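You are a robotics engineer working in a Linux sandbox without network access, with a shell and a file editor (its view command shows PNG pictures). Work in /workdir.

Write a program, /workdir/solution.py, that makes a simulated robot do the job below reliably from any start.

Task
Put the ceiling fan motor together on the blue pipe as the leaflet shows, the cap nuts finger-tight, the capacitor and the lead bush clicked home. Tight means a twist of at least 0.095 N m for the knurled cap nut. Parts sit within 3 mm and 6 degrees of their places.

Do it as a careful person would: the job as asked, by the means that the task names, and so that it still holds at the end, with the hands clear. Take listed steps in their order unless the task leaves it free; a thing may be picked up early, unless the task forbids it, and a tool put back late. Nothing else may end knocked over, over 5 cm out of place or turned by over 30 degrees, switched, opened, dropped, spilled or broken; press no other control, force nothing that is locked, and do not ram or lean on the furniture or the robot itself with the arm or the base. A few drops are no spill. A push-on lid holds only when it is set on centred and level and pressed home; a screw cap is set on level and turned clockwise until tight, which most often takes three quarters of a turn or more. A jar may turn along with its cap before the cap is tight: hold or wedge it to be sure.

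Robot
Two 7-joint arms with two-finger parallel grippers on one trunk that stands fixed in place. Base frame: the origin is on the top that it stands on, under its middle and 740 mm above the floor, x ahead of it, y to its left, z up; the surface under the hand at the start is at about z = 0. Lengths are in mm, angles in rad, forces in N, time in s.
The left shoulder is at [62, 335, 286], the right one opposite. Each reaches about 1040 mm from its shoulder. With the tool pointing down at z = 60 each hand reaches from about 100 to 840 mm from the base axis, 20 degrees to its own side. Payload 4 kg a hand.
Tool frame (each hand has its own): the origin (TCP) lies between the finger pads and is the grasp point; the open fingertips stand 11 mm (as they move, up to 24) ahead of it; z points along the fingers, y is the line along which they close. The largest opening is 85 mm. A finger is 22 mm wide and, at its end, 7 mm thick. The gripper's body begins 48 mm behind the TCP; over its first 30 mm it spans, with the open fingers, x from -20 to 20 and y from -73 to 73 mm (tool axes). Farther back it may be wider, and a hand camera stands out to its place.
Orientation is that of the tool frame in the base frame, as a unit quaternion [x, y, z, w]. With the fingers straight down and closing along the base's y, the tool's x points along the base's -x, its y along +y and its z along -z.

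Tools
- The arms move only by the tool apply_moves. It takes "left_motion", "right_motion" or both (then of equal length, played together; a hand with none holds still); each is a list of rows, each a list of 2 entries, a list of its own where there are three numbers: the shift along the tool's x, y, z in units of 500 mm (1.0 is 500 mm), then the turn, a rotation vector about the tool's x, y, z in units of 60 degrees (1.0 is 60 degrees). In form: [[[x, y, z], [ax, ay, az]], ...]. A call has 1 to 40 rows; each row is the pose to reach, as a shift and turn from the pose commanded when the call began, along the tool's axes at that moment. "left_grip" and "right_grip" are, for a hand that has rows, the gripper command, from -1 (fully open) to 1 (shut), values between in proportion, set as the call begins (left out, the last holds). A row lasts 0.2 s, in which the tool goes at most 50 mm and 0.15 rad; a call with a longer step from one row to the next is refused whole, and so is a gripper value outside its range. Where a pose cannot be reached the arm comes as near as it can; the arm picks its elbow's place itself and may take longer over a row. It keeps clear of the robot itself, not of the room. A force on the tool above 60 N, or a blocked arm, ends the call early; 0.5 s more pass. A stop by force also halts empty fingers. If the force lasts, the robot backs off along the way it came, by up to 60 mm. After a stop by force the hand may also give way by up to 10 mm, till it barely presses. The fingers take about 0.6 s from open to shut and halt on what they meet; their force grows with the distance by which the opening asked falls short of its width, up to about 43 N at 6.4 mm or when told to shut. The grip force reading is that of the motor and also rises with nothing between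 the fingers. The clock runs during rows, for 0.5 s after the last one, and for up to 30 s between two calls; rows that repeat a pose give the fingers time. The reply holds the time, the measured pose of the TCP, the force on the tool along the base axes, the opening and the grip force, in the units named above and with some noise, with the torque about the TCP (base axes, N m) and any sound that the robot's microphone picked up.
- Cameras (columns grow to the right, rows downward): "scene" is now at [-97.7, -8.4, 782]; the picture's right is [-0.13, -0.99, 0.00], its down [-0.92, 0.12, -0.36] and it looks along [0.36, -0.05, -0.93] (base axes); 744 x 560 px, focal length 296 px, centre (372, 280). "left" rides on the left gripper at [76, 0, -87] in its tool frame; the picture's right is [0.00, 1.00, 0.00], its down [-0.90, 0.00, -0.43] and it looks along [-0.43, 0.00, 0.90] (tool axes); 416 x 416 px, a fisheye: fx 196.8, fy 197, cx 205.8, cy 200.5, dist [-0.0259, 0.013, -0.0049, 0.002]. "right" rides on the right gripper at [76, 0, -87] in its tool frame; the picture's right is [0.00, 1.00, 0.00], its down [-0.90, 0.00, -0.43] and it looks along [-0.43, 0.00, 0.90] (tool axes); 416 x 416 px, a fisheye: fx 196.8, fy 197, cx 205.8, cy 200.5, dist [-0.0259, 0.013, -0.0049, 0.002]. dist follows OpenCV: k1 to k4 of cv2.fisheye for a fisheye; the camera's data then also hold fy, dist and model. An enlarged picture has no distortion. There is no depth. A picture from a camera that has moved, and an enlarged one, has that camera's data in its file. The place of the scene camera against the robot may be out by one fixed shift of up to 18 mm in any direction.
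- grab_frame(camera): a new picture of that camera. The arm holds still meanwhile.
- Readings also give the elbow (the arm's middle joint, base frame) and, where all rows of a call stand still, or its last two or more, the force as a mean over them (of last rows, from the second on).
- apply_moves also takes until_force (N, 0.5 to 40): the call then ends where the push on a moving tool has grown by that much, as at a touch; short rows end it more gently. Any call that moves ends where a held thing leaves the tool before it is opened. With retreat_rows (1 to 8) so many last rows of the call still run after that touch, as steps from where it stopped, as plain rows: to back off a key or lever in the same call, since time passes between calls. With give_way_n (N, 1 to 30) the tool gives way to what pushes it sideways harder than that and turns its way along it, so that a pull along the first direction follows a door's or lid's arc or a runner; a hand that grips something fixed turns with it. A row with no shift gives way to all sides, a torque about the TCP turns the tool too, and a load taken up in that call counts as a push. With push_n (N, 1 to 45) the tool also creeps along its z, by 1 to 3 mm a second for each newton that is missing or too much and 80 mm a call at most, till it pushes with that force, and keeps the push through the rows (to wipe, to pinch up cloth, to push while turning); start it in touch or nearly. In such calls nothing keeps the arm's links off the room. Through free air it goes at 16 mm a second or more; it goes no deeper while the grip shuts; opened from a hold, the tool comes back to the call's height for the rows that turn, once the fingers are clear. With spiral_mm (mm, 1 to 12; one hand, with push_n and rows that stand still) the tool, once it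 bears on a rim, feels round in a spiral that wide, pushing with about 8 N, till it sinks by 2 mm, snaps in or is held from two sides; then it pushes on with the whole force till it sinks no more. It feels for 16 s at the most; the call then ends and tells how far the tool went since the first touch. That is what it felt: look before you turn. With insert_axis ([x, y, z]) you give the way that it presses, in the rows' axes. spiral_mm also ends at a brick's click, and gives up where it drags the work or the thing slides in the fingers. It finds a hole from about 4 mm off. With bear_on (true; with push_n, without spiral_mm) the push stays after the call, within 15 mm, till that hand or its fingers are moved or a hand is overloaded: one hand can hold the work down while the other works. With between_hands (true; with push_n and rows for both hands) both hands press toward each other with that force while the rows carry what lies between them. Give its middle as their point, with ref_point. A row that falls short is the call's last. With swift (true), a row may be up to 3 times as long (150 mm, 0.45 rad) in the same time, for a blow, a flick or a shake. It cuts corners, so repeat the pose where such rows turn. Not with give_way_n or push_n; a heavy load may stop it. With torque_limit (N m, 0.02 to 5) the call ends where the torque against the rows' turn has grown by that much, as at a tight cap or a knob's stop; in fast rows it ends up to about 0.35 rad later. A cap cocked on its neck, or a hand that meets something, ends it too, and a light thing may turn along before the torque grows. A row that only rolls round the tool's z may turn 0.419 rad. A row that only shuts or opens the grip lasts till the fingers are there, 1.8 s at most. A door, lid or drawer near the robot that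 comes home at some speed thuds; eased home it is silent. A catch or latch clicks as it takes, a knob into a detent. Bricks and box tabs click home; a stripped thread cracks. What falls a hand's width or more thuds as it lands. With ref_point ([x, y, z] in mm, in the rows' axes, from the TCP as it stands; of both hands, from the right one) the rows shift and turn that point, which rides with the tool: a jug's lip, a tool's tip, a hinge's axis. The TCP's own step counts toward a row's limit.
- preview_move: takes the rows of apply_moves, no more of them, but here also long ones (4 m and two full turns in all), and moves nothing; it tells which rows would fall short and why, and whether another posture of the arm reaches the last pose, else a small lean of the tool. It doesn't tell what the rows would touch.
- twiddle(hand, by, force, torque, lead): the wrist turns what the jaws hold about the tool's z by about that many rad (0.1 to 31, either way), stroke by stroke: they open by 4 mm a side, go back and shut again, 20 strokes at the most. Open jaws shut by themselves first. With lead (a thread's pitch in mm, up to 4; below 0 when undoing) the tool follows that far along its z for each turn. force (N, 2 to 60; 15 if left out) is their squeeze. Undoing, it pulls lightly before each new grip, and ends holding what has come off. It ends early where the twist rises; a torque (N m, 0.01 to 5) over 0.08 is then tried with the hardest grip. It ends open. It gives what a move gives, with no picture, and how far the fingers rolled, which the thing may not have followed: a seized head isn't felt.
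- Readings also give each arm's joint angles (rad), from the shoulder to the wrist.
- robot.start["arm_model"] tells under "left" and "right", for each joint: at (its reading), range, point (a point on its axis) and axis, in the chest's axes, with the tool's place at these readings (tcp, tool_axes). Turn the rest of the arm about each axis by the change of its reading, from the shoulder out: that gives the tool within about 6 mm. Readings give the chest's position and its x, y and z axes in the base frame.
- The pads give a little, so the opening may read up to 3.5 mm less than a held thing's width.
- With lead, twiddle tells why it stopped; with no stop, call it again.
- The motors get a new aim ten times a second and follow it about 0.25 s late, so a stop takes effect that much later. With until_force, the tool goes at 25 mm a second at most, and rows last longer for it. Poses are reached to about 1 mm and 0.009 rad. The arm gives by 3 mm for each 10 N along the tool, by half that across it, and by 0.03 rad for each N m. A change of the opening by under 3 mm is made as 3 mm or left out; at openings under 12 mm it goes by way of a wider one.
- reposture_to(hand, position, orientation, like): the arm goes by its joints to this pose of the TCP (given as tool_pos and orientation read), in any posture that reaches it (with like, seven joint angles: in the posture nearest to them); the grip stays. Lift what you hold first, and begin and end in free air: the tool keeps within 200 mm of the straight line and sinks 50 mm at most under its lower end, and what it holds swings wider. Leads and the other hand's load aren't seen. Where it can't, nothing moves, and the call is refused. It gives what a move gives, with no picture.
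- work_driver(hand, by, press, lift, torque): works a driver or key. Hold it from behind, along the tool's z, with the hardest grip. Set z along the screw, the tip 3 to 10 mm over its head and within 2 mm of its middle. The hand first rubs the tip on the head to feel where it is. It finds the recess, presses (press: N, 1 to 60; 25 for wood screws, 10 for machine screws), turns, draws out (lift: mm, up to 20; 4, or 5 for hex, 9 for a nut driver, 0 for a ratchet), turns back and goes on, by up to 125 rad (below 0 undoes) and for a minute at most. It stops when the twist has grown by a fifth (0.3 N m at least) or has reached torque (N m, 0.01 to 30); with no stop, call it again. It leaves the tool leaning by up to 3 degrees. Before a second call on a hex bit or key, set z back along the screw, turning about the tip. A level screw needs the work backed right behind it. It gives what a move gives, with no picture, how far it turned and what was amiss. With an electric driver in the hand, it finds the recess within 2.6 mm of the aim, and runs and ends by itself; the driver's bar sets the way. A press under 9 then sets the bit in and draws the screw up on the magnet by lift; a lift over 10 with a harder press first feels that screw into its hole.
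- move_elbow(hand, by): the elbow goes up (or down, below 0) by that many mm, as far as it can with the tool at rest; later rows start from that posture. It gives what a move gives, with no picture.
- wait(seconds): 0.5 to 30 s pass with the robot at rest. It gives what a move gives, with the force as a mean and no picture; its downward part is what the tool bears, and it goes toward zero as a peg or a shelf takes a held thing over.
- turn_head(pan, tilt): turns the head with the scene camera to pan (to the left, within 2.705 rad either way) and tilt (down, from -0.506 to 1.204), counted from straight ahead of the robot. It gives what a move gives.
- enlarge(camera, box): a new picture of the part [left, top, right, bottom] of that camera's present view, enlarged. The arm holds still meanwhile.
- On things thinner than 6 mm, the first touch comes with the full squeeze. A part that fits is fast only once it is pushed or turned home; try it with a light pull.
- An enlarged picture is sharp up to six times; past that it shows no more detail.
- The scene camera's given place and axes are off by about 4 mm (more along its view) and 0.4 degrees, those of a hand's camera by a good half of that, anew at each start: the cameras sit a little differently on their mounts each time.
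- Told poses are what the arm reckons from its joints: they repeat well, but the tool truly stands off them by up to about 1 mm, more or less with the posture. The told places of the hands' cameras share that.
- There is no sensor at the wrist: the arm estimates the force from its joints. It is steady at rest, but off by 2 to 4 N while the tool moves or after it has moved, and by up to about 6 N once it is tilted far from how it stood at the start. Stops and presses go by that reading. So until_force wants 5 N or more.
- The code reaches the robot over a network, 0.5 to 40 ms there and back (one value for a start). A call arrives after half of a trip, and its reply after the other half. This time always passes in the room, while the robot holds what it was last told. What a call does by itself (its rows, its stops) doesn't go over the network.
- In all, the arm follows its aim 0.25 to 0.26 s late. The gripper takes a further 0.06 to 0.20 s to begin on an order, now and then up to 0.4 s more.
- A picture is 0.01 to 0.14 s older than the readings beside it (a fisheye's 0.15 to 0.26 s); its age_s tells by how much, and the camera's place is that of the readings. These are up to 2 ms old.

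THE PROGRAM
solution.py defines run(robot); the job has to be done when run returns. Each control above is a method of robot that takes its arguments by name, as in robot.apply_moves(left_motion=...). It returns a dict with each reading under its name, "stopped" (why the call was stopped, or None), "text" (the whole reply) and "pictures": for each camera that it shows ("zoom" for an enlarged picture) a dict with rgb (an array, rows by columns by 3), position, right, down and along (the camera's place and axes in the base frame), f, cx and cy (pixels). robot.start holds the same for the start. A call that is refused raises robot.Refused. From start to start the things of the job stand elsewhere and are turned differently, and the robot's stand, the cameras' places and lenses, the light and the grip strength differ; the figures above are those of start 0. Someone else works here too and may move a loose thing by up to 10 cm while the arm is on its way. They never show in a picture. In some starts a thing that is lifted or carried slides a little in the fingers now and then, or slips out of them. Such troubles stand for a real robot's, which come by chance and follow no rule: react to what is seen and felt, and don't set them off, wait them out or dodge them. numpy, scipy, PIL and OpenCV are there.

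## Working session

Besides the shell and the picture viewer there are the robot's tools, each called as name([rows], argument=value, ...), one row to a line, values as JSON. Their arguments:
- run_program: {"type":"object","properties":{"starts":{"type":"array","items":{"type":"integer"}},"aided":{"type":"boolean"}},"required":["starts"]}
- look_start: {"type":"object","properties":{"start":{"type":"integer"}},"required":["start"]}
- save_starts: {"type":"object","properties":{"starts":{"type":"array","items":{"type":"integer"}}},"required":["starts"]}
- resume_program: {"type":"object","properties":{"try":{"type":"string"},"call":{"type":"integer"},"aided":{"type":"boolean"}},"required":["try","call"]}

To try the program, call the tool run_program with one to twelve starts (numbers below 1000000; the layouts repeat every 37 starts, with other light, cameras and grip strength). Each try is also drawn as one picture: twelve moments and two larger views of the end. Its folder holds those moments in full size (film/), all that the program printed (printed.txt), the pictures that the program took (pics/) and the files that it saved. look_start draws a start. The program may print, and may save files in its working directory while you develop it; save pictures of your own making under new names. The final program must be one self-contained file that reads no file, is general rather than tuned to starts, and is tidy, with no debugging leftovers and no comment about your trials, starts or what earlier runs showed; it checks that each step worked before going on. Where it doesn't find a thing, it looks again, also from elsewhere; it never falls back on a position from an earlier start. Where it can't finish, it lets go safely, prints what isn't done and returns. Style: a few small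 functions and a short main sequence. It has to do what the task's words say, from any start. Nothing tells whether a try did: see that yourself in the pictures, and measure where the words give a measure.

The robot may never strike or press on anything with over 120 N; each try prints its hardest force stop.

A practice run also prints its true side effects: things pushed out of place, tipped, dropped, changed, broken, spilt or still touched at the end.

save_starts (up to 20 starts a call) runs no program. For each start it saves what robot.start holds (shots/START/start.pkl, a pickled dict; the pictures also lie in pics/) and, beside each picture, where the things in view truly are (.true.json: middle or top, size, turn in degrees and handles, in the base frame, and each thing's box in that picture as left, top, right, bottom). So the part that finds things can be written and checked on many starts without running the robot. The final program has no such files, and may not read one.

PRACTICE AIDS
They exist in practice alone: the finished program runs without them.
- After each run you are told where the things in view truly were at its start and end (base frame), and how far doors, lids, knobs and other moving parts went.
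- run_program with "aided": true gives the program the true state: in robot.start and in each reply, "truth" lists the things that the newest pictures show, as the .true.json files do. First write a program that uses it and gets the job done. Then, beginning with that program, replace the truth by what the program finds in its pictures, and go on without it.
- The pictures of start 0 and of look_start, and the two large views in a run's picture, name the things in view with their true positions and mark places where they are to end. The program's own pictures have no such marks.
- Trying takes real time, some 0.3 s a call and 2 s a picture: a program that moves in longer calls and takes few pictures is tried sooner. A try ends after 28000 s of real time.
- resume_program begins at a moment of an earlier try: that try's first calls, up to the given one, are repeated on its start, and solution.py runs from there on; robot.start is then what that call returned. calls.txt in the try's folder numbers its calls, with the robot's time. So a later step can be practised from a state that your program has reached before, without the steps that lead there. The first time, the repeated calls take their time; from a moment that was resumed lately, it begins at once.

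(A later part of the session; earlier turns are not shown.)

```bash
cd /workdir; cat src/c_vision*
```

```text
# ---------------------------------------------------------------- seeing

def project(view, points):
    rays = np.asarray(points, float) - view['position']
    x, y, z = rays @ view['right'], rays @ view['down'], rays @ view['along']
    scale = 1 / np.maximum(z, 1e-3)
    if view.get('model') == 'fisheye':
        angle = np.arctan2(np.hypot(x, y), z)
        scale = angle * np.polyval([*view['dist'][::-1], 1], angle ** 2) / (np.hypot(x, y) + 1e-9)
    return np.stack([view['cx'] + view['f'] * x * scale, view['cy'] + view['f'] * y * scale], -1)


def carried_view(pose, view):
    axes = {name: pose[:3, :3] @ view[name] for name in ('right', 'down', 'along')}
    return dict(view, position=carry(pose, view['position']), **axes)


def corrected(view, error):
    """The view with its camera shifted and turned by six numbers, in the camera's own axes."""
    axes = np.array([view['right'], view['down'], view['along']])
    right, down, along = turn(*error[3:])[:3, :3] @ axes
    return dict(view, position=view['position'] + error[:3] @ axes, right=right, down=down, along=along)


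def colours_at(view, pixels):
    """Logarithms of red, green and blue at a two-dimensional array of pixels; nan off the picture."""
    pixels = np.clip(pixels - .5, -9, 9999).astype(np.float32)
    return cv2.remap(np.log(view['rgb'].astype(np.float32) + 4), pixels[..., 0], pixels[..., 1],
                     cv2.INTER_LINEAR, borderValue=(np.nan,) * 3)


HUES = {'table': [(-.2, -.24), (-.13, -.33)], 'neutral': [(0, -.08), (-.05, .08)], 'brown': [(.33, -.19)],
        'wood': [(.27, -.52)], 'brass': [(.22, -.95), (0, -.7), (.05, -1.1)], 'copper': [(.58, -.75)],
        'red': [(.74, -.27)], 'blue': [(-.3, .45)], 'pipe': [(-.75, .2)]}


def sort_colours(image):
    """A mask (0 to 255) for each colour; hue and brightness are judged against the green of the table."""
    seen = ~np.isnan(image).any(-1)
    image = np.nan_to_num(image)
    hue = image[..., ::2] - image[..., 1:2]
    green = seen & (length(hue - np.float32(HUES['table'][0])) < .12)
    if green.sum() > 500:
        hue += HUES['table'][0] - np.median(hue[green], 0) + (.02, 0)
    nearest, least = np.zeros(seen.shape, np.uint8), np.full(seen.shape, np.inf, np.float32)
    for i, hues in enumerate(HUES.values()):
        for red, blue in hues:
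            distance = (hue[..., 0] - red) ** 2 + .36 * (hue[..., 1] - blue) ** 2
            nearest[distance < least], least = i, np.minimum(distance, least)
    masks = {name: seen & (nearest == i) for i, name in enumerate(HUES)}
    table = masks['table'].astype(np.float32)
    total, weight = (cv2.blur(cv2.blur(x, (61, 61)), (61, 61)) for x in (image[..., 1] * table, table))
    usual = (image[..., 1] * table).sum() / (table.sum() + 1)
    bright = image[..., 1] - (total + .01 * usual) / (weight + .01)
    masks['dark'] = (masks['neutral'] | masks['table']) & (bright < -.45)
    masks['table'] &= abs(bright) < .45
    masks['grey'] = masks['neutral'] & (bright > -.35)
    masks['white'] = masks['neutral'] & ((bright > .3) | (image[..., 1] > np.log(245)))
    masks['warm'] = masks['copper'] | masks['brown'] | masks['wood'] | masks['red']
    red, green, blue = np.moveaxis(cv2.GaussianBlur(image, (0, 0), .6) - cv2.GaussianBlur(image, (0, 0), 3), -1, 0)
    glaring = (image[..., 1] > np.log(215)) & (green > .08)
    masks.update(seen=seen, ruddy=hue[..., 0] > .06, lighter=green > .03, bluer=blue - red > .06,
                 yellower=(green - blue > .06) | glaring)
    return {name: cv2.GaussianBlur(mask * np.uint8(255), (0, 0), .7) for name, mask in masks.items()}


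class Plan:
    """The table seen from straight above, a pixel to the millimetre, sorted into colours."""
    LEVEL = 10.

    def __init__(self, views, low, high):
        self.eye, self.low = views[0]['position'], np.round(low)
        axes = (np.arange(a, b, dtype=np.float32) for a, b in zip(self.low, high))
        self.xy = np.stack(np.meshgrid(*axes, indexing='ij'), -1)
        image = np.full((*self.xy.shape[:2], 3), np.nan, np.float32)
        for view, row in product(views, range(3, len(image) - 3, 200)):
            strip = np.s_[row:min(row + 200, len(image) - 3), 3:-3]
            colours = colours_at(view, project(view, np.insert(self.xy[strip], 2, self.LEVEL, -1)))
            image[strip] = np.where(np.isnan(image[strip]), colours, image[strip])
        self.masks = sort_colours(image)

    def index(self, offsets):
        """How far these steps in x and y lead in a flattened mask."""
        return np.round(offsets).astype(int) @ (self.xy.shape[1], 1)

    def share(self, colour, places, points):
        """How much of these points round each place has this colour."""
        mask, index = self.masks[colour.lstrip('-')], self.index(places - self.low)
        share = sum(mask.take(index + offset, mode='clip').astype(np.float32) for offset in self.index(points)) / 255 / len(points)
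        return 1 - share if colour[0] == '-' else share

    def mostly(self, colour, size, share):
        """A mask of the places with more than this share of the colour in a square round them."""
        return cv2.blur(self.masks[colour], (size, size)) > 255 * share

    def clearance(self, places):
        """How far each place is from all that is not bare table."""
        distances = cv2.distanceTransform(self.mostly('table', 7, .5).astype(np.uint8), cv2.DIST_L2, 3)
        return distances.take(self.index(places - self.low), mode='clip')

    def slide(self, xy, level, new_level):
        """Where the line of sight through xy at one height is at another."""
        return self.eye[:2] + (xy - self.eye[:2]) * (self.eye[2] - new_level) / (self.eye[2] - level)

    def share_at(self, colour, thing, points):
        places = self.slide(carry(thing.pose, raised(points, 0))[:, :2], thing.kind.level, self.LEVEL)
        return self.share(colour, np.clip(places, self.xy[0, 0], self.xy[-1, -1]), np.zeros((1, 2))).mean()

    def bare(self, thing):
        return self.share_at('table', thing, disc(thing.kind.radius))

    def covered(self, places):
        """Whether the table is out of sight at each of these places."""
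        places = np.clip(self.slide(places, 0, self.LEVEL), self.xy[0, 0], self.xy[-1, -1])
        return self.share('table', places, disc(6)) < .6

    def takes_in(self, thing):
        return self.share_at('seen', thing, ring(thing.kind.radius + 4)) > .9

    def table(self):
        """The lowest and highest x and y of the table top."""
        _, labels, stats, _ = cv2.connectedComponentsWithStats(self.mostly('table', 9, .7).astype(np.uint8))
        points = self.xy[labels == 1 + np.argmax(stats[1:, cv2.CC_STAT_AREA])]
        return self.slide(np.percentile(points, (.2, 99.8), axis=0), self.LEVEL, 0)

    def find(self, kind, around=80):
        """(score, pose) of the places that show the marks of this kind and some table around them, the best first."""
        scale = (self.eye[2] - self.LEVEL) / (self.eye[2] - kind.level)
        (colour, points), step = kind.marks[0], 1 + int(kind.radius // 50)
        size = int(2 * abs(points).max()) + 5
        near = self.mostly(colour, size, .06) & self.mostly('table', size + around, .1)
        spots, found = self.xy[::step, ::step][near[::step, ::step]], []
        first = self.share(colour, spots, points * scale)
        for yaw in kind.yaws:
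            xy, score = spots[first > kind.least], first[first > kind.least]
            for colour, points in kind.marks[1:]:
                score = score * self.share(colour, xy, points @ turn(z=yaw)[:2, :2].T * scale)
                xy, score = xy[score > kind.least], score[score > kind.least]
            found.append(np.column_stack([score, xy, np.full(len(xy), yaw)]))
        found, results = np.vstack(found), []
        while len(found):
            best = found[np.argmax(found[:, 0])]
            same = length(found[:, 1:3] - best[1:3]) < 2 * kind.radius
            top = found[same & (found[:, 0] > .93 * best[0]) & (abs(found[:, 3] - best[3]) < .3)].mean(0)
            results.append((best[0], shift(*self.slide(top[1:3], self.LEVEL, kind.level)) @ turn(z=top[3])))
            found = found[~same]
        return results


def likeliest(views, poses, contrast, inside, outside):
    """Of many poses of a thing, the one at which its points inside stand out most evenly from those outside."""
    poses = np.array(poses)

    def shades(view, points):
        placed = points @ poses[:, :3, :3].transpose(0, 2, 1) + poses[:, None, :3, 3]
        return colours_at(view, project(view, placed)) @ contrast

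    pairs = [(shades(view, inside), shades(view, outside)) for view in views]
    clearness = np.min([(a.mean(1) - b.mean(1)) / (a.std(1) + b.std(1) + .2) for a, b in pairs], 0)
    return poses[np.argmax(np.nan_to_num(clearness, nan=-9))]


def turned_to_studs(views, pose, contrast, height):
    """The pose turned by up to 45 degrees, so that the places of the studs show this contrast."""
    inside, outside = (raised((STUDS[:, None] + points).reshape(-1, 2), height) for points in (disc(2), ring(5.5)))
    return likeliest(views, [pose @ turn(z=yaw) for yaw in np.arange(-.79, .79, .008)], contrast, inside, outside)


def tilted_stator(views, pose):
    """The stator's pose from two views: first the middle of its windings, then the bore of its shaft."""
    def tilts(pose, height, reach):
        return [pose @ shift(z=height) @ turn(x, y) @ shift(z=-height) for x, y in patch(*[np.arange(-reach, reach, .012)] * 2)]

    windings = RED, *(raised(np.vstack([ring(r, count=24) for r in radii]), 36) for radii in ((31, 43, 49), (21, 62)))
    bore = -LIGHT, raised(disc(2.5), 118), raised(ring(4.6), 118)
    pose = likeliest(views, [shift(x, y, 3) @ pose for x, y in product(range(-24, 25), repeat=2)], *windings)
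    pose = likeliest(views, [likeliest(views, tilts(pose, 36, .6) @ shift(z=z), *bore) for z in range(-6, 9, 2)], *bore)
    return likeliest(views, tilts(pose, 118, .12), *windings)


def clearness(views, poses, edges, margin):
    """How plainly (up to 1) the views show these edges at each of many poses, judged this many mm to either side."""
    shares, axes = [], poses[:, None, :3, 2]
    for view, (contrast, profile, middle) in product(views, edges):
        middles = poses[:, :3, :3] @ middle + poses[:, :3, 3]
        sight = unit(middles - view['position'])
        right = unit(np.cross(view['down'], sight))
        normals = ring(1, count=24) @ np.stack([right, np.cross(sight, right)], 1)
        rise = (normals * axes).sum(-1, keepdims=True)
        out = normals - rise * axes
        outmost = abs(profile[np.argmax(length(out)[..., None] * abs(profile[:, 0]) + rise * profile[:, 1], -1)])
        corners = middles[:, None] + outmost[..., :1] * unit(out) + outmost[..., 1:] * axes
        sides = np.roll(corners, 1, 1) - corners
        points, normals = np.hstack([corners + .25 * sides, corners + .75 * sides]), np.hstack([normals, np.roll(normals, 1, 1)])
        inside, outside = (colours_at(view, project(view, points + way * margin * normals)) @ contrast for way in (-1, 1))
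        weights = np.tile(length(np.cross(sides, sight[:, None])), 2)
        shares.append(np.average(np.tanh(4 * np.nan_to_num(inside - outside)), 1, weights))
    return np.average(shares, 0, [abs(profile[0, 0]) for _, profile, _ in edges] * len(views))


def tumbled(views, thing):
    """The pose of a part that may lean or lie on its side near its supposed place.

    Two level guesses and eight others are each improved by random steps that get ever smaller."""
    kind, random, count = thing.kind, np.random.default_rng(0), 100
    middle, radius, tall = shift(z=kind.height / 2), kind.solids[0][3], kind.height > kind.radius
    leans = np.vstack([np.zeros((2, 2)), ring(np.pi / 2 if tall else .5, count=8)])
    poses = np.array([thing.pose @ middle @ turn(*lean) for lean in leans])
    for scale in np.geomspace(1, .03, 16):
        poses, (shifts, turns) = np.repeat(poses, count, 0), random.normal(0, scale, (2, count * len(leans), 3))
        shifts[::count] = turns[::count] = turns[:None if tall else 2 * count, :2] = 0
        poses[:, :3, :3] = Rotation.from_rotvec(.3 * turns).as_matrix() @ poses[:, :3, :3]
        poses[:, :3, 3] += shifts * (kind.radius / 4 + 2)
        feet = poses @ inv(middle)
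        scores = clearness(views, feet, kind.edges, max(.3, scale * radius / 5))
        scores[feet[:, 2, 3] - radius * length(poses[:, :2, 2]) < -4] = -1
        best = np.argmax(scores.reshape(-1, count), 1) + np.arange(0, len(poses), count)
        poses, scores = poses[best], scores[best]
    best = np.argmax(scores * np.where(leans.any(1), 1, 1.1 if tall else 1.22))
    pose = poses[best] @ inv(middle)
    if best < 2 and abs(pose[2, 3] - thing.pose[2, 3]) < 3.5:
        return shift(*at(pose)[:2], thing.pose[2, 3]) @ turn(z=heading(pose if len(kind.yaws) > 1 else thing.pose))
    return pose


POINTS = 60


def outline(view, pose, edges):
    """Points of these edges as the view sees them, with their tangents and contrasts."""
    out = raised(ring(1, count=POINTS), 0) @ pose[:3, :3].T
    along, points = np.cross(pose[:3, 2], out), []
    for _, profile, middle in edges:
        radius, height = profile.T
        stack = carry(pose, middle) + abs(radius)[:, None, None] * out + height[:, None, None] * pose[:3, 2]
        across = np.cross(along, view['position'] - stack.mean(0))
        points.append(stack[np.argmax((stack * across).sum(-1) * np.sign(radius[0]), 0), np.arange(POINTS)])
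    return np.vstack(points), np.tile(along, (len(edges), 1)), np.repeat([e[0] for e in edges], POINTS, 0)


def find_edges(view, pose, edges, reach):
    """Where the picture shows each outline point, within reach mm: pixels, normals, found or not.

    The normals are scaled to the error that is expected: a pixel or 0.2 mm."""
    points, tangents, contrasts = outline(view, pose, edges)
    pixels, scale = project(view, points), view['f'] / length(points.mean(0) - view['position'])
    along = unit(project(view, points + .1 * tangents) - pixels)
    normals, span = along[:, ::-1] * (-1, 1), max(2, reach * scale)
    steps = np.arange(-span - 2, span + 2.1, .5)
    lines = pixels[:, None] + normals[:, None] * steps[:, None]
    profile = np.mean([colours_at(view, lines + k * along[:, None]) for k in (-1.5, 0, 1.5)], 0)
    fall = -np.nan_to_num(gaussian_filter1d((profile * contrasts[:, None]).sum(-1), 2, axis=1, order=1))
    peak = 4 + np.argmax(fall[:, 4:-4], 1)
    before, top, after = (fall[np.arange(len(peak)), peak + k] for k in (-1, 0, 1))
    offset = steps[peak] + np.clip(.25 * (before - after) / np.minimum(before - 2 * top + after, -1e-9), -.5, .5)
    found = (top >= before) & (top >= after) & (top > .015)
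    return pixels + normals * offset[:, None], normals / max(1, .2 * scale), found


def fit(model, spread, reach):
    """Fits model(x), a list of (view, pose, edges), to the pictures; x is expected within spread of 0.

    Each edge may also look a little too wide or narrow. Returns x and the share of the outline confirmed."""
    spread, x = np.array(spread, float), np.zeros(len(spread))
    for span in reach * np.array([1, .7, .4, .2, .15, .15]):
        pixels, normals, found = map(np.concatenate, zip(*(find_edges(*m, span) for m in model(x * spread))))

        def miss(x):
            drawn = np.vstack([project(m[0], outline(*m)[0]) for m in model(x * spread)])
            return ((drawn - pixels) * normals).sum(1)

        left, widths = miss(x), .7 * np.repeat(np.eye(len(found) // POINTS), POINTS, 0)
        slopes = np.column_stack([(miss(x + 1e-3 * d) - left) / 1e-3 for d in np.eye(len(x))] + [widths])
        prior, step = np.pad(x, (0, widths.shape[1])), np.zeros(slopes.shape[1])
        for scale in np.geomspace(2 * max(np.median(abs(left)), 1), 1, 8):
            weight = .2 * found / (1 + ((left + slopes @ step) / scale) ** 2) ** 2
            step = np.linalg.solve(slopes.T @ (weight[:, None] * slopes) + np.eye(len(step)), -slopes.T @ (weight * left) - prior)
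        x = x + step[:len(x)]
    return x * spread, np.mean(found & (abs(left + slopes @ step) < 1))


def refine(views, pose, edges, spread, reach=3.):
    """The pose, shifted and turned about its own axes until its edges lie on those in the views, and how well."""
    def moved(x):
        return shift(*x[:3]) @ pose @ turn(*x[3:])

    x, quality = fit(lambda x: [(view, moved(x), edges) for view in views], spread, reach)
    return moved(x), quality


def sought(view, pose, edges, spread, radius, enough):
    """The best of the fits begun at the pose and this far round it, and how good it is."""
    best = pose, 0
    for xy in np.vstack([(0, 0), ring(radius, count=6)])[:7 if radius else 1]:
        found = refine([view], shift(*xy) @ pose, edges, spread)
        if found[1] > best[1] + .05:
            best = found
        if best[1] > enough:
            break
    return best


def locate(view, part):
    """The pose of a part in a close view, which may show it a few millimetres off, or None."""
    tilt, stator = .02 * (part.pose[2, 2] < .999), part.name == 'stator'
    spread = {'stator': (1, 1, 1, .015, .015, 0), 'housing': (1, 1, 1, .01, .01, 0)}.get(part.name, (2, 2, .1, tilt, tilt, .03))
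    pose, quality = sought(view, part.pose, part.kind.edges, spread, 0 if stator else 4.5, .85)
    if quality < (.55 if stator else .3) or (part.name == 'capacitor' and tilt and not shows_dark_end(view, pose)):
        return None
    return pose


def shows_dark_end(view, pose):
    shades = colours_at(view, project(view, carry(pose, raised(disc(8), 48))[None]))
    return np.median(shades[..., 1]) < np.log(np.median(view['rgb'][..., 1]) + 4) - .5
```

```bash
cd /workdir; cat src/d_arm* src/e_bench*
```

```text
# ---------------------------------------------------------------- an arm

UPPER_ARM, FOREARM, HAND = 420.8, 314.4, 309.5
LIMITS = np.array([3, 2.15, 3, 2.5, 3, 2, 3])
OPEN = 85.


def fingertip(gap):
    """How far the fingertips stand ahead of the TCP."""
    return np.sqrt(56 ** 2 - (gap / 2 - 6.2) ** 2) - 31.8


def hand_balls(poses, gap):
    """Balls (x, y, z, radius) that fill the hand and its camera at each of these poses."""
    half, tip = gap / 2, fingertip(gap)
    finger = (7.3, 3.5, 4, 3.7), (7.3, 3.5, 12, 3.7), (5, 7, 23, 7), (5, 8, 35, 7), (5, 16, 44, 8), (5, 23.5, 53, 8)
    side = [(way * x, half + y, tip - z, radius) for x, y, z, radius in finger for way in (-1, 1)]
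    side += [(0, 56 + .12 * gap, -76, 14), (0, 25, -68, 20), (58, 30, -152, 27)]
    middle = [(0, 0, -68, 20), (0, 0, -115, 40), (-35, 0, -102, 22), (45, 0, -110, 25), (81, 0, -99, 22),
              (58, 0, -152, 27), (0, 0, -170, 46), (0, 0, -240, 46), (0, 0, -HAND, 50)]
    balls = np.vstack([side, np.array(side) * (1, -1, 1, 1), middle])
    return np.vstack([np.column_stack([carry(pose, balls[:, :3]), balls[:, 3]]) for pose in poses])


class Arm:
    def __init__(self, robot, side):
        self.robot, self.side, self.left = robot, side, 1 if side == 'left' else -1
        self.shoulder = np.array([60., 330. * self.left, 286.])
        self.heard_snap = False
        self.call('wait', seconds=.5)
        self.lens = carried_view(inv(self.pose), robot.grab_frame(camera=side)['pictures'][side])
        self.lens_error = np.zeros(6)
        self.load = None    # the thing in the fingers, with its pose in the tool frame
        self.parked = False

    def call(self, control, **arguments):
        """Returns why the control was stopped, if it was."""
        try:
            self.reply = getattr(self.robot, control)(**arguments)
        except self.robot.Refused as refusal:
            raise NoWay(f'{control} was refused: {refusal}')
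        self.gap = self.reply[f'{self.side}_finger_gap']
        self.pose = shift(*self.reply[f'{self.side}_tool_pos'])
        self.pose[:3, :3] = Rotation.from_quat(self.reply[f'{self.side}_orientation']).as_matrix()
        self.heard_snap |= 'snap' in self.reply['text'].partition('heard:')[2]
        return self.reply['stopped']

    def joints_for(self, pose):
        """Joint angles that reach the pose with the elbow up, or None."""
        wrist = at(pose) - HAND * pose[:3, 2] - self.shoulder
        reach, swing = length(wrist), np.arctan2(wrist[1], wrist[0])
        if not 250 < reach < 730:
            return None
        shoulder = np.arccos(wrist[2] / reach) - np.arccos((UPPER_ARM ** 2 + reach ** 2 - FOREARM ** 2) / (2 * UPPER_ARM * reach))
        elbow = np.arccos((reach ** 2 - UPPER_ARM ** 2 - FOREARM ** 2) / (2 * UPPER_ARM * FOREARM))
        hand = (turn(z=swing) @ turn(y=shoulder + elbow)).T @ pose @ turn(z=np.pi)
        way = 1 if hand[0, 2] >= -.5 * abs(hand[1, 2]) else -1
        return np.array([swing, shoulder, 0, elbow, np.arctan2(way * hand[1, 2], way * hand[0, 2]),
                         way * np.arccos(np.clip(hand[2, 2], -1, 1)), np.arctan2(way * hand[2, 1], -way * hand[2, 0])])

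    def pose_for(self, joints):
        swing, shoulder, _, elbow, twist, bend, roll = joints
        wrist = shift(*self.shoulder) @ turn(z=swing) @ turn(y=shoulder) @ shift(z=UPPER_ARM) @ turn(y=elbow) @ shift(z=FOREARM)
        return wrist @ turn(z=twist) @ turn(y=bend) @ turn(z=roll - np.pi) @ shift(z=HAND)

    def swung(self, pose, share):
        """The pose swung round the shoulder, from straight ahead (share 0) to where it is (share 1)."""
        x, y, _ = at(pose) - HAND * pose[:3, 2] - self.shoulder
        return shift(*self.shoulder) @ turn(z=(share - 1) * np.arctan2(y, x)) @ shift(*-self.shoulder) @ pose

    def jump(self, pose):
        """Goes to the pose by the joints, and back again if it meets something."""
        signs = (-1, 1, 1, 1, 1, 1, 1) if self.left > 0 else (1, 1, -1, 1, -1, 1, -1)
        joints, start = self.joints_for(pose), self.pose
        if joints is None:
            raise Failed('the arm cannot get there')
        self.parked = False
        stopped = self.reposture(pose, like=(joints * signs).tolist())
        if stopped and 'left the tool' not in stopped:
            self.reposture(start)
        if stopped:
            raise Failed(stopped)

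    def reposture(self, pose, **like):
        return self.call('reposture_to', hand=self.side, position=at(pose).tolist(),
                         orientation=Rotation.from_matrix(pose[:3, :3]).as_quat().tolist(), **like)

    def rows(self, poses):
        changes = [inv(self.pose) @ pose for pose in poses]
        return {f'{self.side}_motion': [[(at(c) / 500).tolist(), (spin(c) * 3 / np.pi).tolist()] for c in changes]}

    def line(self, goal, step):
        change = inv(self.pose) @ goal
        count = min(int(max(length(at(change)) / step, length(spin(change)) / .14)) + 1, 39)
        return [self.pose @ shift(*at(change) * t) @ turn(*spin(change) * t) for t in np.arange(1, count + 1) / count]

    def glide(self, goal):
        return self.call('apply_moves', **self.rows(self.line(goal, 20 if self.load else 30) + [goal]))

    def move(self, goal):
        """Goes to the pose in a straight line through free air."""
        stopped = self.glide(goal)
        if stopped or not alike(self.pose, goal, 6, .06):
            raise Failed(stopped or 'the arm fell short')

    def feel(self, goal, force=7., step=2.):
        """Goes slowly towards the pose until it meets this force."""
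        self.call('apply_moves', until_force=force, **self.rows(self.line(goal, step)))

    def spiral(self):
        """Feels round for the way down."""
        self.call('apply_moves', push_n=10, spiral_mm=4, insert_axis=(-self.pose[2, :3]).tolist(), **self.rows([self.pose]))

    def can_follow(self, poses):
        return 'fall short' not in self.robot.preview_move(**self.rows(poses))['text']

    def grip(self, gap):
        if abs(gap - self.gap) > 3:
            self.call('apply_moves', **{f'{self.side}_grip': 1 - 2 * gap / OPEN}, **self.rows([self.pose]))

    def holds(self, kind):
        return kind.width - 4.5 < self.gap < kind.width + 2.5

    def lost_load(self):
        """Whether the load has left the fingers; if so it is forgotten."""
        self.call('wait', seconds=1)
        if not self.holds(self.load.kind):
            self.load = None
        return not self.load

    def foot(self):
        """How high the foot of the load is."""
        return (self.pose @ self.load.pose)[2, 3]

    def camera(self, pose):
        return carried_view(pose, self.lens)

    def look(self, points):
        """An enlarged picture of these points from the hand's camera."""
        pixels = project(self.camera(self.pose), points)
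        middle = np.clip((pixels.max(0) + pixels.min(0)) / 2, 35, 381)
        half = max(35, np.ptp(pixels, axis=0).max() / 2 + 12)
        box = np.clip([*(middle - half), *(middle + half)], 0, 416)
        return corrected(self.robot.enlarge(camera=self.side, box=box.tolist())['pictures']['zoom'], self.lens_error)

    def look_at(self, pose, edges):
        return self.look(outline(self.camera(self.pose), pose, edges)[0])


# ---------------------------------------------------------------- what is known of the table

ROBOT = np.array([rod(52, 75), rod(34, 135, 36, bottom=100), rod(35, 200, -10), rod(40, 400, -45, bottom=200),
                  rod(52, 340, 60, 330), rod(52, 340, 60, -330)])


class Bench:
    def __init__(self, plan):
        housings, leaflets = plan.find(HOUSING_ON_PIPE), plan.find(LEAFLET)
        if not housings or not leaflets:
            raise Failed('the housing or the leaflet is not to be seen')
        self.leaflet, self.walls = leaflets[0][1], plan.table()
        self.set_site(housings[0][1] @ turn(z=np.round(heading(self.leaflet) / (np.pi / 2) - 1) * np.pi / 2))
        self.loose, self.upset = [], set()    # the things on the table, and the names of parts that may have fallen
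        self.unseen = self.spots = np.zeros((0, 2))
        self.clearance = np.zeros(0)

    def set_site(self, pose):
        """Notes where the empty housing stands on the pipe; its x is towards the right of the leaflet."""
        self.site, self.housing = at_height(pose, 0), Thing('housing', at_height(pose, ON_PIPE))
        self.fixed = [Thing('pipe', self.site), self.housing]

    def room(self, balls, loose):
        """The distance from each ball to each obstacle: tubes, the leaflet on its easel, and the walls."""
        x, y, inner, outer, bottom, top = np.vstack([ROBOT] + [thing.solids() for thing in self.fixed + loose]).T
        radial = np.hypot(balls[:, :1] - x, balls[:, 1:2] - y)
        side, level = np.maximum(inner - radial, radial - outer), np.maximum(bottom - balls[:, 2:3], balls[:, 2:3] - top)
        tubes = np.where((side > 0) & (level > 0), np.hypot(side, level), np.maximum(side, level))
        x, y, z = carry(inv(self.leaflet), balls[:, :3]).T
        leaflet = np.max([.5 * z - .866 * (x + 16), abs(y) - 222, z - 268, x - 190], 0)
        walls = np.minimum(balls[:, :2] - self.walls[0] + (100, 0), self.walls[1] - balls[:, :2]).min(1)
        return np.column_stack([tubes, leaflet, np.where(balls[:, 2] > 30, walls, 999)]) - balls[:, 3:]

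    def room_at(self, places, height, loose):
        return self.room(raised(raised(places, height), 0), loose).min(1)

    def others(self, thing):
        """What the hand has to keep clear of when it takes this thing."""
        return [other for other in self.loose if other is not thing and (thing.name, other.name) != ('washer', 'rail')]

    def hidden(self, eye, point, loose):
        line = point + (eye - point) * np.linspace(.1, 1, 120)[:, None] ** 2
        return self.room(raised(line, 0), loose)[:, :-1].min() < 0

    def update(self, plan):
        """Takes in the things that the plan shows, and forgets those that it shows to be gone."""
        found, fitted = [], {thing.name for thing in self.fixed} - {'nut', 'washer'}
        old = [thing for thing in self.loose if plan.bare(thing) < .9 and (thing.score or not plan.takes_in(thing))]
        for name, kind in KINDS.items():
            for score, pose in plan.find(kind) if kind.marks else ():
                new = Thing(name, pose, score)
                bigger = [thing for thing in old if thing.kind.radius > 1.4 * kind.radius and thing.part != new.part]
                if new.part not in fitted and plan.takes_in(new) and not self.explained(new, plan, found + bigger):
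                    found.append(self.settled(new, plan, found + old))
                    old = [thing for thing in old
                           if not new.stands_for(thing) and not (thing.part == new.part and plan.bare(thing) > .4)]
        self.loose = found + old
        for name, level in product(sorted(self.upset - fitted), (8, 44, 88)):
            self.find_on_things(plan, name.replace('stator', 'leaning stator'), level)
        self.unseen = self.unseen[plan.covered(self.unseen)]

    def find_on_things(self, plan, name, level):
        """Takes in parts that seem to have fallen onto the motor or another thing of about this height."""
        kind, known = KINDS[name], self.fixed + self.loose
        x, y, inner, outer, _, top = np.vstack([thing.solids() for thing in known]).T
        for score, pose in plan.find(replace(kind, level=kind.level + level, least=.8 * kind.least), 240):
            radial = np.hypot(x - pose[0, 3], y - pose[1, 3])
            floor = top[(inner - 3 < radial) & (radial < outer + 3) & (outer > 20)].max(initial=-99)
            new = Thing(name, at_height(pose, floor), score / 2)
            if abs(floor - level) < 12 and not any(new.stands_for(thing) for thing in known if thing.part == new.part):
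                self.loose.append(new)

    def explained(self, thing, plan, known):
        """Whether the line of sight to a supposed thing meets one that is known."""
        level = thing.kind.level if thing.name == 'washer' else 5
        end = np.append(plan.slide(at(thing.pose)[:2], thing.kind.level, level), level)
        return self.hidden(plan.eye, end, known) or self.room(raised([end], 4), known).min() < 0

    def settled(self, thing, plan, known):
        """The thing as it lies: the housing maybe on the pipe, a washer on its rail, a capacitor's print towards x."""
        xy = at(thing.pose)[:2]
        if thing.name == 'lying capacitor':
            ahead, behind = (plan.share_at('lighter', thing, way * patch(range(4, 18), range(-7, 8))) for way in (1, -1))
            thing.pose = thing.pose @ turn(z=np.pi * (behind > ahead))
        if thing.name == 'housing':
            on_pipe = shift(*plan.slide(xy, thing.kind.level, HOUSING_ON_PIPE.level), ON_PIPE)
            thing.pose = (on_pipe if apart(on_pipe, self.site) < 40 else thing.pose) @ turn(z=heading(self.site))
        if thing.name == 'washer':
            thing.pose = shift(*plan.slide(xy, thing.kind.level, 3))
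            for rail in (other for other in known if other.name == 'rail'):
                x, y, _ = carry(inv(rail.pose), np.append(xy, 0))
                if abs(x) < 85 and abs(y) < 23:
                    z, yaw = (RIDGE, 0) if abs(y) < 7.5 else (LEDGE, np.sign(y) * np.pi / 2)
                    thing.pose = shift(*xy, z) @ turn(z=heading(rail.pose) + yaw)
        return thing

    def start_over(self, plan):
        """Takes in a plan of the whole table."""
        self.walls, self.leaflet = plan.table(), (plan.find(LEAFLET) or [(0, self.leaflet)])[0][1]
        cells, self.spots = (patch(*(np.arange(low + 20, high - 15, step) for low, high in self.walls.T)) for step in (10, 25))
        x, y, _ = carry(inv(self.leaflet), raised(cells, 0)).T
        self.unseen = cells[((x < -25) | (abs(y) > 240)) & (length(cells) > 100)]
        self.update(plan)
        sure = [thing for thing in self.loose if thing.score > .65 or thing.kind.radius > 20]
        self.unseen = self.unseen[(self.room_at(self.unseen, 2, sure) > 7) & (self.room_at(self.unseen, 40, []) > 5)]
        self.clearance = plan.clearance(self.spots)

    def hiding_place(self):
        """Places that no camera has seen, the middle of them first; wide ones near the housing are likeliest."""
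        near = length(self.unseen[:, None] - self.unseen) < 70
        best = np.argmax(np.minimum(near.sum(1), 50) - length(self.unseen - at(self.site)[:2]) / 8)
        others = self.unseen[near[best]]
        return np.vstack([self.unseen[best], others[::1 + len(others) // 8]])

    def mark_seen(self, eye, middle):
        distances = length(self.unseen - middle)
        self.unseen = self.unseen[[d > 110 or self.hidden(eye, np.append(xy, 5), self.loose)
                                   for xy, d in zip(self.unseen, distances)]]

    def free_spots(self, radius):
        """(cost, xy) of the best bare places for a thing this big."""
        room = np.min([self.clearance, *(self.room_at(self.spots, z, self.loose) for z in (2, 40))], 0) - radius
        away = length(self.spots - at(self.site)[:2]) - radius
        costs = away / 60 + np.maximum(50 - room, 0) / 4 + np.maximum(200 - self.spots[:, 0], 0) / 20
        costs[(room < 8) | (away < 120)] = np.inf
        return [(costs[i], self.spots[i]) for i in np.argsort(costs)[:80] if costs[i] < np.inf]

    def count(self, name):
        return sum(thing.part == name for thing in self.loose)

    def lacks(self, names):
        """Whether fewer parts are known than this list names."""
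        return any(self.count(name) < names.count(name) for name in names)

    def in_the_way(self, name):
        """The parts that may crowd the one of this name, or cover it if it is not known, the likeliest first."""
        wanted = [thing for thing in self.loose if thing.part == name]
        others = [thing for thing in self.loose if thing.kind.width and thing.part != name]
        if not wanted:
            return sorted((thing for thing in others if thing.kind.radius > 50), key=lambda thing: thing.kind.radius)
        gaps = {thing: apart(thing.pose, wanted[0].pose) - thing.kind.radius for thing in others}
        return sorted((thing for thing in others if gaps[thing] < 70), key=gaps.get)
```

```bash
cd /workdir; cat src/f_steps*; cat dev/hooks.py
```

```text
# ---------------------------------------------------------------- the steps of the leaflet

@dataclass(eq=False)
class Step:
    """Heights are those of the part's foot; xy and the guide are in the frame of the site."""
    name: str
    home: float = 0.          # where it ends
    held: float = 0.          # where it comes to rest in the fingers
    entry: float = 0.         # where it can first meet something
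    guide: tuple = ()         # edges to aim it by, and their height
    xy: tuple = (0., 0.)
    yaws: tuple = FULL_TURN   # the headings it may have
    slack: float = 4.5        # how much higher it may seem to rest
    finish: str = ''
    aside: Thing = None       # instead of all that: this thing is to be moved to a free place

    def seat(self, site, yaw):
        return site @ shift(*self.xy, self.home) @ turn(z=yaw)

    def takes(self, thing):
        return thing.part == self.name and (not self.aside or apart(thing.pose, self.aside.pose) < thing.kind.radius + 25)


FLANGE, SHAFT = (KINDS['housing'].edges + STUD_ENDS, ON_PIPE), (KINDS['stator'].edges[:1], 44.7)
HOUSING = Step('housing', ON_PIPE, ON_PIPE, 49, (KINDS['pipe'].edges, 0), yaws=(0.,))
STEPS = (
    Step('black bearing', 44, 46.5, 98, FLANGE, slack=2),
    Step('stator', 45, 45, 98, (KINDS['black bearing'].edges, 44)),
    Step('spacer', 82, 91, 163, SHAFT),
    Step('blue bearing', 91, 92.5, 163, SHAFT),
    Step('cover', 83, 83, 163, FLANGE, yaws=FULL_TURN[::6]),
    *(Step('washer', 86.6, 91, 98, ((end,), ON_PIPE), xy) for xy, end in zip(STUDS, STUD_ENDS)),
    *(Step('nut', 90, 96, 98, ((end,), ON_PIPE), xy, slack=2, finish='screw') for xy, end in zip(STUDS, STUD_ENDS)),
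    Step('clip', 111, 111, 163, SHAFT, yaws=(0.,)),
    Step('capacitor', 114, 118.8, 163, (KINDS['clip'].edges, 111), (CUP, 0), finish='click'),
    Step('bush', 153, 153.8, 163, SHAFT, finish='click'))
SMALL_PARTS = [step.name for step in STEPS if KINDS[step.name].radius < 50 and step.name != 'washer']


# ---------------------------------------------------------------- choosing how to go about it

CLEAR = 190.    # fingertips and loads travel at this height
SPARE = 12.     # the fingers open this much wider than the part


@dataclass
class Grasp:
    arm: Arm
    thing: Thing       # as it is known on the table
    part: Thing        # as it will be held: a lying capacitor may be taken as one that is to stand
    grip: np.ndarray   # the tool in the part's frame
    firm: bool         # if not, it is by the edge of the pads, and only good for getting the part out of a corner

    @property
    def pose(self):
        return self.part.pose @ self.grip

    @property
    def gap(self):
        return self.part.kind.width + (SPARE if self.firm else SPARE / 2)

    @property
    def flush(self):
        """Whether the part is so thin that the fingertips have to touch what it lies on."""
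        tips = carry(self.grip, [(x, 0, fingertip(self.part.kind.width)) for x in (-11, 11)])
        return self.part.name == 'washer' and tips[:, 2].min() > 0

    @property
    def load(self):
        return Thing(self.part.name.replace('leaning ', ''), inv(self.grip))


def grip_pose(kind, side, lean, depth, inset):
    """The tool in the frame of a part; the lower corner of the fingertips is this high and this far off the axis."""
    tips = shift(np.sign(lean) * (11 * np.cos(lean) - inset), 0, depth + 11 * abs(np.sin(lean)))
    return turn(z=side) @ tips @ pointing(0, lean) @ shift(z=-fingertip(kind.width))


def ways_to_raise(part):
    """(cost, part, grip, firm) of each way to take a part that lies on its side, so that it can be stood up."""
    kind = part.kind
    for lean in 1.13, .96, .8:
        beyond = min(5.5, (kind.radius - 1 - 11 * np.cos(lean)) / np.sin(lean))
        grip = turn(z=downhill(part.pose)) @ shift(z=kind.height / 2) @ pointing(0, lean) @ shift(z=beyond - fingertip(kind.width))
        yield 5 * (1.13 - lean) + 5 * max(0, 1 - beyond), part, grip, True


def ways_to_shift(part):
    """The same for taking it from above, so that it can be laid down where there is more room."""
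    axis, kind = part.pose[:3, 2], part.kind
    flat = shift(*at(part.pose) + kind.height / 2 * axis - kind.radius * UP) @ turn(z=np.arctan2(axis[1], axis[0]))
    for cost, _, grip, firm in ways_to_hold(Thing(part.name, flat)):
        yield 30 + cost + 10 * abs(grip[1, 0]), part, inv(part.pose) @ flat @ grip, firm


def ways_to_hold(thing):
    """(cost, part, grip, firm) of each way to take a thing."""
    if thing.pose[2, 2] < .45:
        yield from (*ways_to_raise(thing), *ways_to_shift(thing))
        return
    kind, lying = thing.kind, thing.name == 'lying capacitor'
    tilted = thing.name == 'washer' and thing.pose[2, 2] < .99
    on_ridge, on_ledge = (thing.name == 'washer' and not tilted and abs(thing.pose[2, 3] - z) < 2 for z in (RIDGE, LEDGE))
    offset = turn(z=downhill(thing.pose)) @ shift(x=-5) if tilted else shift(x=6 * on_ledge)
    for side, lean in product((0, np.pi), (0,)) if tilted or on_ledge else product(kind.sides, kind.leans):
        astride = on_ridge and abs(np.sin(side)) < .1
        depth, flush = -2.5 if astride else kind.grip, thing.name == 'washer' and not astride
        inset = min(11 * np.cos(lean), (.5 if flush else 2.5) / max(np.tan(abs(lean)), 1e-6))
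        cost = 15 * lying + 10 * flush + (lean != 0) * (2 + 20 * flush) + 12 * lean ** 2
        yield cost, thing, offset @ grip_pose(kind, side, lean, depth, inset), True
    if thing.part in SMALL_PARTS:
        for side, lean in product(kind.sides, (.17, .26, .35, -.17, -.26, -.35)):
            yield 25 + 15 * lying, thing, grip_pose(kind, side, lean, 1, 17), False
    for end in (0, np.pi) if lying else ():
        for cost, *way in ways_to_raise(Thing('capacitor', thing.pose @ turn(z=end) @ shift(-24, 0, 13.5) @ turn(y=np.pi / 2))):
            yield cost + 13 * end, *way


def lifted(pose, load=None):
    """The pose raised until the fingertips and the load are at travelling height."""
    height = min(carry(pose, (0, 0, 24))[2], (pose @ load.pose)[2, 3] if load else np.inf)
    return shift(z=max(0, CLEAR - height)) @ pose


def way_to_pick(grasp):
    """The grasp, the pose from which it is aimed, and the one above that."""
    hover = grasp.pose @ shift(z=-60)
    return [grasp.pose, hover, lifted(hover, grasp.load)]


def way_to_fit(seat, step, load):
    """The pose with the load at rest, one over it, one from which the guide is seen past the load, and one above."""
    rest, over = (at_height(seat, z) @ inv(load.pose) for z in (step.held, step.entry + 25))
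    aside = shift(*unit(over[:2, 0]) * -(load.kind.radius + 15)) @ over
    return [rest, over, aside, lifted(aside, load)]


def letting_go(load):
    """The tool pose that stands the load on the origin; else it is laid down, or tipped over if it is upside down."""
    pose, lean = inv(load.pose), {'upturned clip': -1.05, 'upturned bush': -.44}.get(load.name, 0)
    if pose[2, 2] > (-.6 if lean else -.35):
        pose = pointing(0, lean)
        pose = shift(z=-Thing(load.name, pose @ load.pose).bottom()) @ pose
    return shift(z=max(0, -lowest(hand_balls([pose], load.kind.width + SPARE)))) @ pose


def lowest(balls):
    return (balls[:, 2] - 1.2 * balls[:, 3]).min()


def between(path, count=5):
    return [shift(*(at(b) - at(a)) * t) @ a for a, b in zip(path, path[1:]) for t in np.arange(count) / count] + path[-1:]


def load_balls(poses, load):
    return raised(np.vstack([Thing(load.name, pose @ load.pose).rims() for pose in poses]), 0)


def crowding(bench, balls, loose):
    """A cost for coming near things; infinite on touching one."""
    room = bench.room(balls, loose).min(0)
    return np.inf if room.min() < -1.5 else .15 * (np.maximum(12 - room, 0) ** 2).sum()


def path_cost(bench, arm, path, gap, loose):
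    """What speaks against taking the hand through these poses, the last of them first; infinite if it cannot."""
    joints = [arm.joints_for(pose) for pose in path]
    if any(q is None or (abs(q) > LIMITS).any() for q in joints):
        return np.inf
    balls = hand_balls(between(path), gap)
    if lowest(balls) < -1.5:
        return np.inf
    now = None if arm.parked else arm.joints_for(arm.pose)
    strain = max(0, (np.abs(joints) - LIMITS + .3).max()) + max(0, .75 - min(q[3] for q in joints))
    over_other_arm = apart(path[0] @ shift(z=-HAND), shift(*arm.shoulder * (1, -1, 1)))
    strain += .2 * max(0, abs(joints[0][4]) - .8) + max(0, 170 - over_other_arm) / 20
    cost = crowding(bench, balls, loose) + 20 * strain + 10 * max(0, np.ptp(joints, axis=0).max() - .9)
    if joints[-1][0] * arm.left > 1.2:
        swing = hand_balls([arm.swung(path[-1], share) for share in np.arange(.3, 1, .1)], gap)
        cost += 4 + min(30, crowding(bench, swing + (0, 0, 0, 10), []))
    return cost + (3 if now is None else .3 * abs(joints[-1] - now).max()) + .2 * abs(joints[0][6])


def cheapest(options, further_cost):
    """The best of the (cost, option) pairs once the further cost is added, or None."""
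    best, least = None, np.inf
    for cost, option in sorted(options, key=lambda pair: pair[0]):
        if cost >= least:
            break
        cost += further_cost(option, least - cost)
        if cost < least:
            best, least = option, cost
    return best




# ================= development hooks
import pickle, sys, time, traceback
np.set_printoptions(precision=1, suppress=True, linewidth=200)
_LOG = open('log.txt', 'w'); _FITS = []; _S = {'n': 0, 't': 0, 'truth': []}
def _log(*a): print('%4d %6.0f' % (_S['n'], _S['t']), *a, file=_LOG, flush=True)
def _p(pose): return '[%.1f %.1f %.1f | tilt %.1f yaw %.1f]' % (*at(pose), np.degrees(np.arccos(min(1, abs(pose[2, 2])))), np.degrees(heading(pose)))
class _Robot:
    def __init__(s, r): s.r = r; s.Refused = r.Refused; s.start = r.start
    def __getattr__(s, name):
        def f(**k):
            try: rep = getattr(s.r, name)(**k)
            except s.Refused as e: _log('   REFUSED', name, e, np.array(k.get('position', 0)), np.array(k.get('like', 0))); raise
            _S['n'] += 1; _S['t'] = rep.get('time', _S['t'])
            for v in (rep.get('pictures') or {}).values(): v['id'] = _S['n']
            side = k.get('hand') or next((a for a in ('left', 'right') if a + '_motion' in k), None)
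            extra = {a: (round(b, 2) if isinstance(b, float) else b) for a, b in k.items() if a in ('until_force', 'spiral_mm', 'left_grip', 'right_grip', 'by', 'camera')}
            if side and side + '_tool_pos' in rep:
                _log('    .', name[:5], side[0], extra or '', np.array(rep[side + '_tool_pos']), 'F', np.array(rep[side + '_ft_force']), 'gap', rep[side + '_finger_gap'], 'gf', rep[side + '_gripper_force'], rep['stopped'] or '', ('HEARD' + rep['text'].partition('heard:')[2][:40].split('\n')[0]) if 'heard:' in rep['text'] else '')
            else: _log('    .', name[:5], extra or '', rep['text'][:150] if name == 'preview_move' and 'short' in rep['text'] else '')
            if rep.get('truth') and rep.get('pictures'): _S['truth'] = rep['truth']
            return rep
        return f
def _near(pose):
    T = [t for t in _S['truth'] if 'centre' in t]
    if not T: return ''
    t = min(T, key=lambda t: length(np.array(t['centre']) - at(pose) - (0, 0, t['size'][2] / 2)))
    return 'TRUTH %s %s foot %s tilt %s yaw %s' % (t['name'][-12:], t['centre'], t['foot_top_z'][0], t['tilt'], t['yaw'])
_fit = fit
def fit(model, spread, reach):
    x, q = _fit(model, spread, reach); who = sys._getframe(1).f_code.co_name
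    if who == 'refine': who = sys._getframe(2).f_code.co_name
    if who == 'sought': who = sys._getframe(3).f_code.co_name
    a, b = model(0 * x), model(x)
    strip = lambda v: {k: w for k, w in v.items() if k != 'rgb'}
    _FITS.append(dict(who=who, q=q, x=x, step=_S.get('step'), before=[(strip(v), p, e) for v, p, e in a], after=[(strip(v), p, e) for v, p, e in b]))
    pickle.dump(_FITS, open('fits.pkl', 'wb'))
    _log('  fit', who, 'q %.2f' % q, 'x', ' '.join('%.2f' % v if s > .15 else '%.3f' % v for v, s in zip(x, spread)), _p(b[0][1]), _near(b[0][1]))
    return x, q
def _trace(cls, name, show=None):
    old = getattr(cls, name)
    def new(self, *a):
        if not show: _log(name, *(getattr(x, 'name', None) or getattr(x, 'side', None) or (x[0] if isinstance(x, np.ndarray) else '') for x in a))
        if name == 'handle': _S['step'] = a[0].name
        r = old(self, *a)
        if show: _log(name, show(self, r, *a))
        return r
    setattr(cls, name, new)
for _n in "search", "handle", "look_into", 'survey', 'set_down', 'put', 'confirm', 'calibrate', 'empty_pipe': _trace(Fitter, _n)
_trace(Bench, 'set_site', lambda b, r, *a: _p(b.site))
_trace(Bench, 'update', lambda b, r, *a: '; '.join('%s %.0f,%.0f %d' % (t.name, *at(t.pose)[:2], 100 * t.score) for t in b.loose))
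_trace(Fitter, 'prepare', lambda f, r: (_p(f.bench.housing.pose), f.head_error, [a.lens_error * (1, 1, 1, 1e3, 1e3, 1e3) for a in f.arms]))
_trace(Fitter, 'sight', lambda f, g, *a: '%s %s %s tool %s' % (g.arm.side, g.part.name, _p(g.part.pose), _p(g.pose)))
_TRUE = {'black bearing': 'black-sealed', 'blue bearing': 'blue-sealed', 'stator': 'fan stator', 'spacer': 'spacer', 'cover': 'cover', 'washer': 'washer', 'nut': 'cap nut', 'clip': 'clip', 'capacitor': 'running', 'bush': 'bush', 'housing': 'housing'}
def _same(thing):
    T = [t for t in _S['truth'] if 'centre' in t and _TRUE[thing.part] in t['name'] and not t['name'].endswith(('rest', 'rail'))]
    mid = carry(thing.pose, (19 * (thing.name == 'clip'), 0, thing.kind.height / 2))
    t = min(T, key=lambda t: length(np.array(t['centre']) - mid), default=None)
    return (length(np.array(t['centre']) - mid), 'TRUE %s foot %s tilt %s' % (t['centre'], t['foot_top_z'][0], t['tilt'])) if t else (-1, 'not listed')
_tumbled = tumbled
def tumbled(views, thing):
    pose = _tumbled(views, thing); _log('  tumbled', thing.name, _p(thing.pose), '->', _p(pose), 'axis', pose[:3, 2] * 100, '%.1f %s' % _same(Thing(thing.name, pose))); return pose
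_is_seated = is_seated
def is_seated(arm, thing):
    ok = _is_seated(arm, thing); d, text = _same(thing)
    _log('  seated', thing.name, ok, '%.1f' % d, text, 'DISAGREES' * int(d >= 0 and ok != (d < 4)))
    return ok
_print = print
def print(*a, **k):
    _print(*a, **k)
    if 'file' not in k:
        _log('TROUBLE', *a); _S['troubles'] = _S.get('troubles', 0) + 1
        if _S['troubles'] > CAP: raise _Enough()
class _Enough(BaseException): pass
if FAST:
    for _s in STEPS:
        if _s.finish == 'screw': _s.home = 95.3
    def screw(arm, step): arm.call('twiddle', hand=arm.side, by=3, force=15, torque=.15, lead=.8)
if UPTO is not None: STEPS = STEPS[:UPTO]
_STATES = {}; _install = Fitter.install
def _save(f, step):
    b = f.bench; T = lambda ts: [(t.name, t.pose, t.score) for t in ts]
    if step in STEPS:
        _STATES[STEPS.index(step)] = dict(call=_S['n'], bench={k: v for k, v in vars(b).items() if k not in ('loose', 'fixed', 'housing')}, loose=T(b.loose), fixed=T(b.fixed),
            head=f.head_error, arms=[(a.lens_error, a.parked) for a in f.arms])
        pickle.dump(_STATES, open('states.pkl', 'wb'))
def _restore(f):
    import base64, zlib
    st = pickle.loads(zlib.decompress(base64.b64decode(STATE))); b = f.bench = Bench.__new__(Bench); vars(b).update(st['bench'])
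    b.loose, b.fixed = ([Thing(*t) for t in st[k]] for k in ('loose', 'fixed')); b.housing = b.fixed[1]; f.head_error = st['head']
    for a, (e, p) in zip(f.arms, st['arms']): a.lens_error, a.parked = e, p
def install(f, step): _save(f, step); return _install(f, step)
Fitter.install = install
if STATE:
    Fitter.prepare = _restore; Fitter.take_stock = lambda f: None; STEPS = STEPS[FROM:]
_run = run
def run(robot):
    try: _run(_Robot(robot))
    except _Enough: _log('CAP')
    except Exception: _log(traceback.format_exc()); raise
    _log('END')
```

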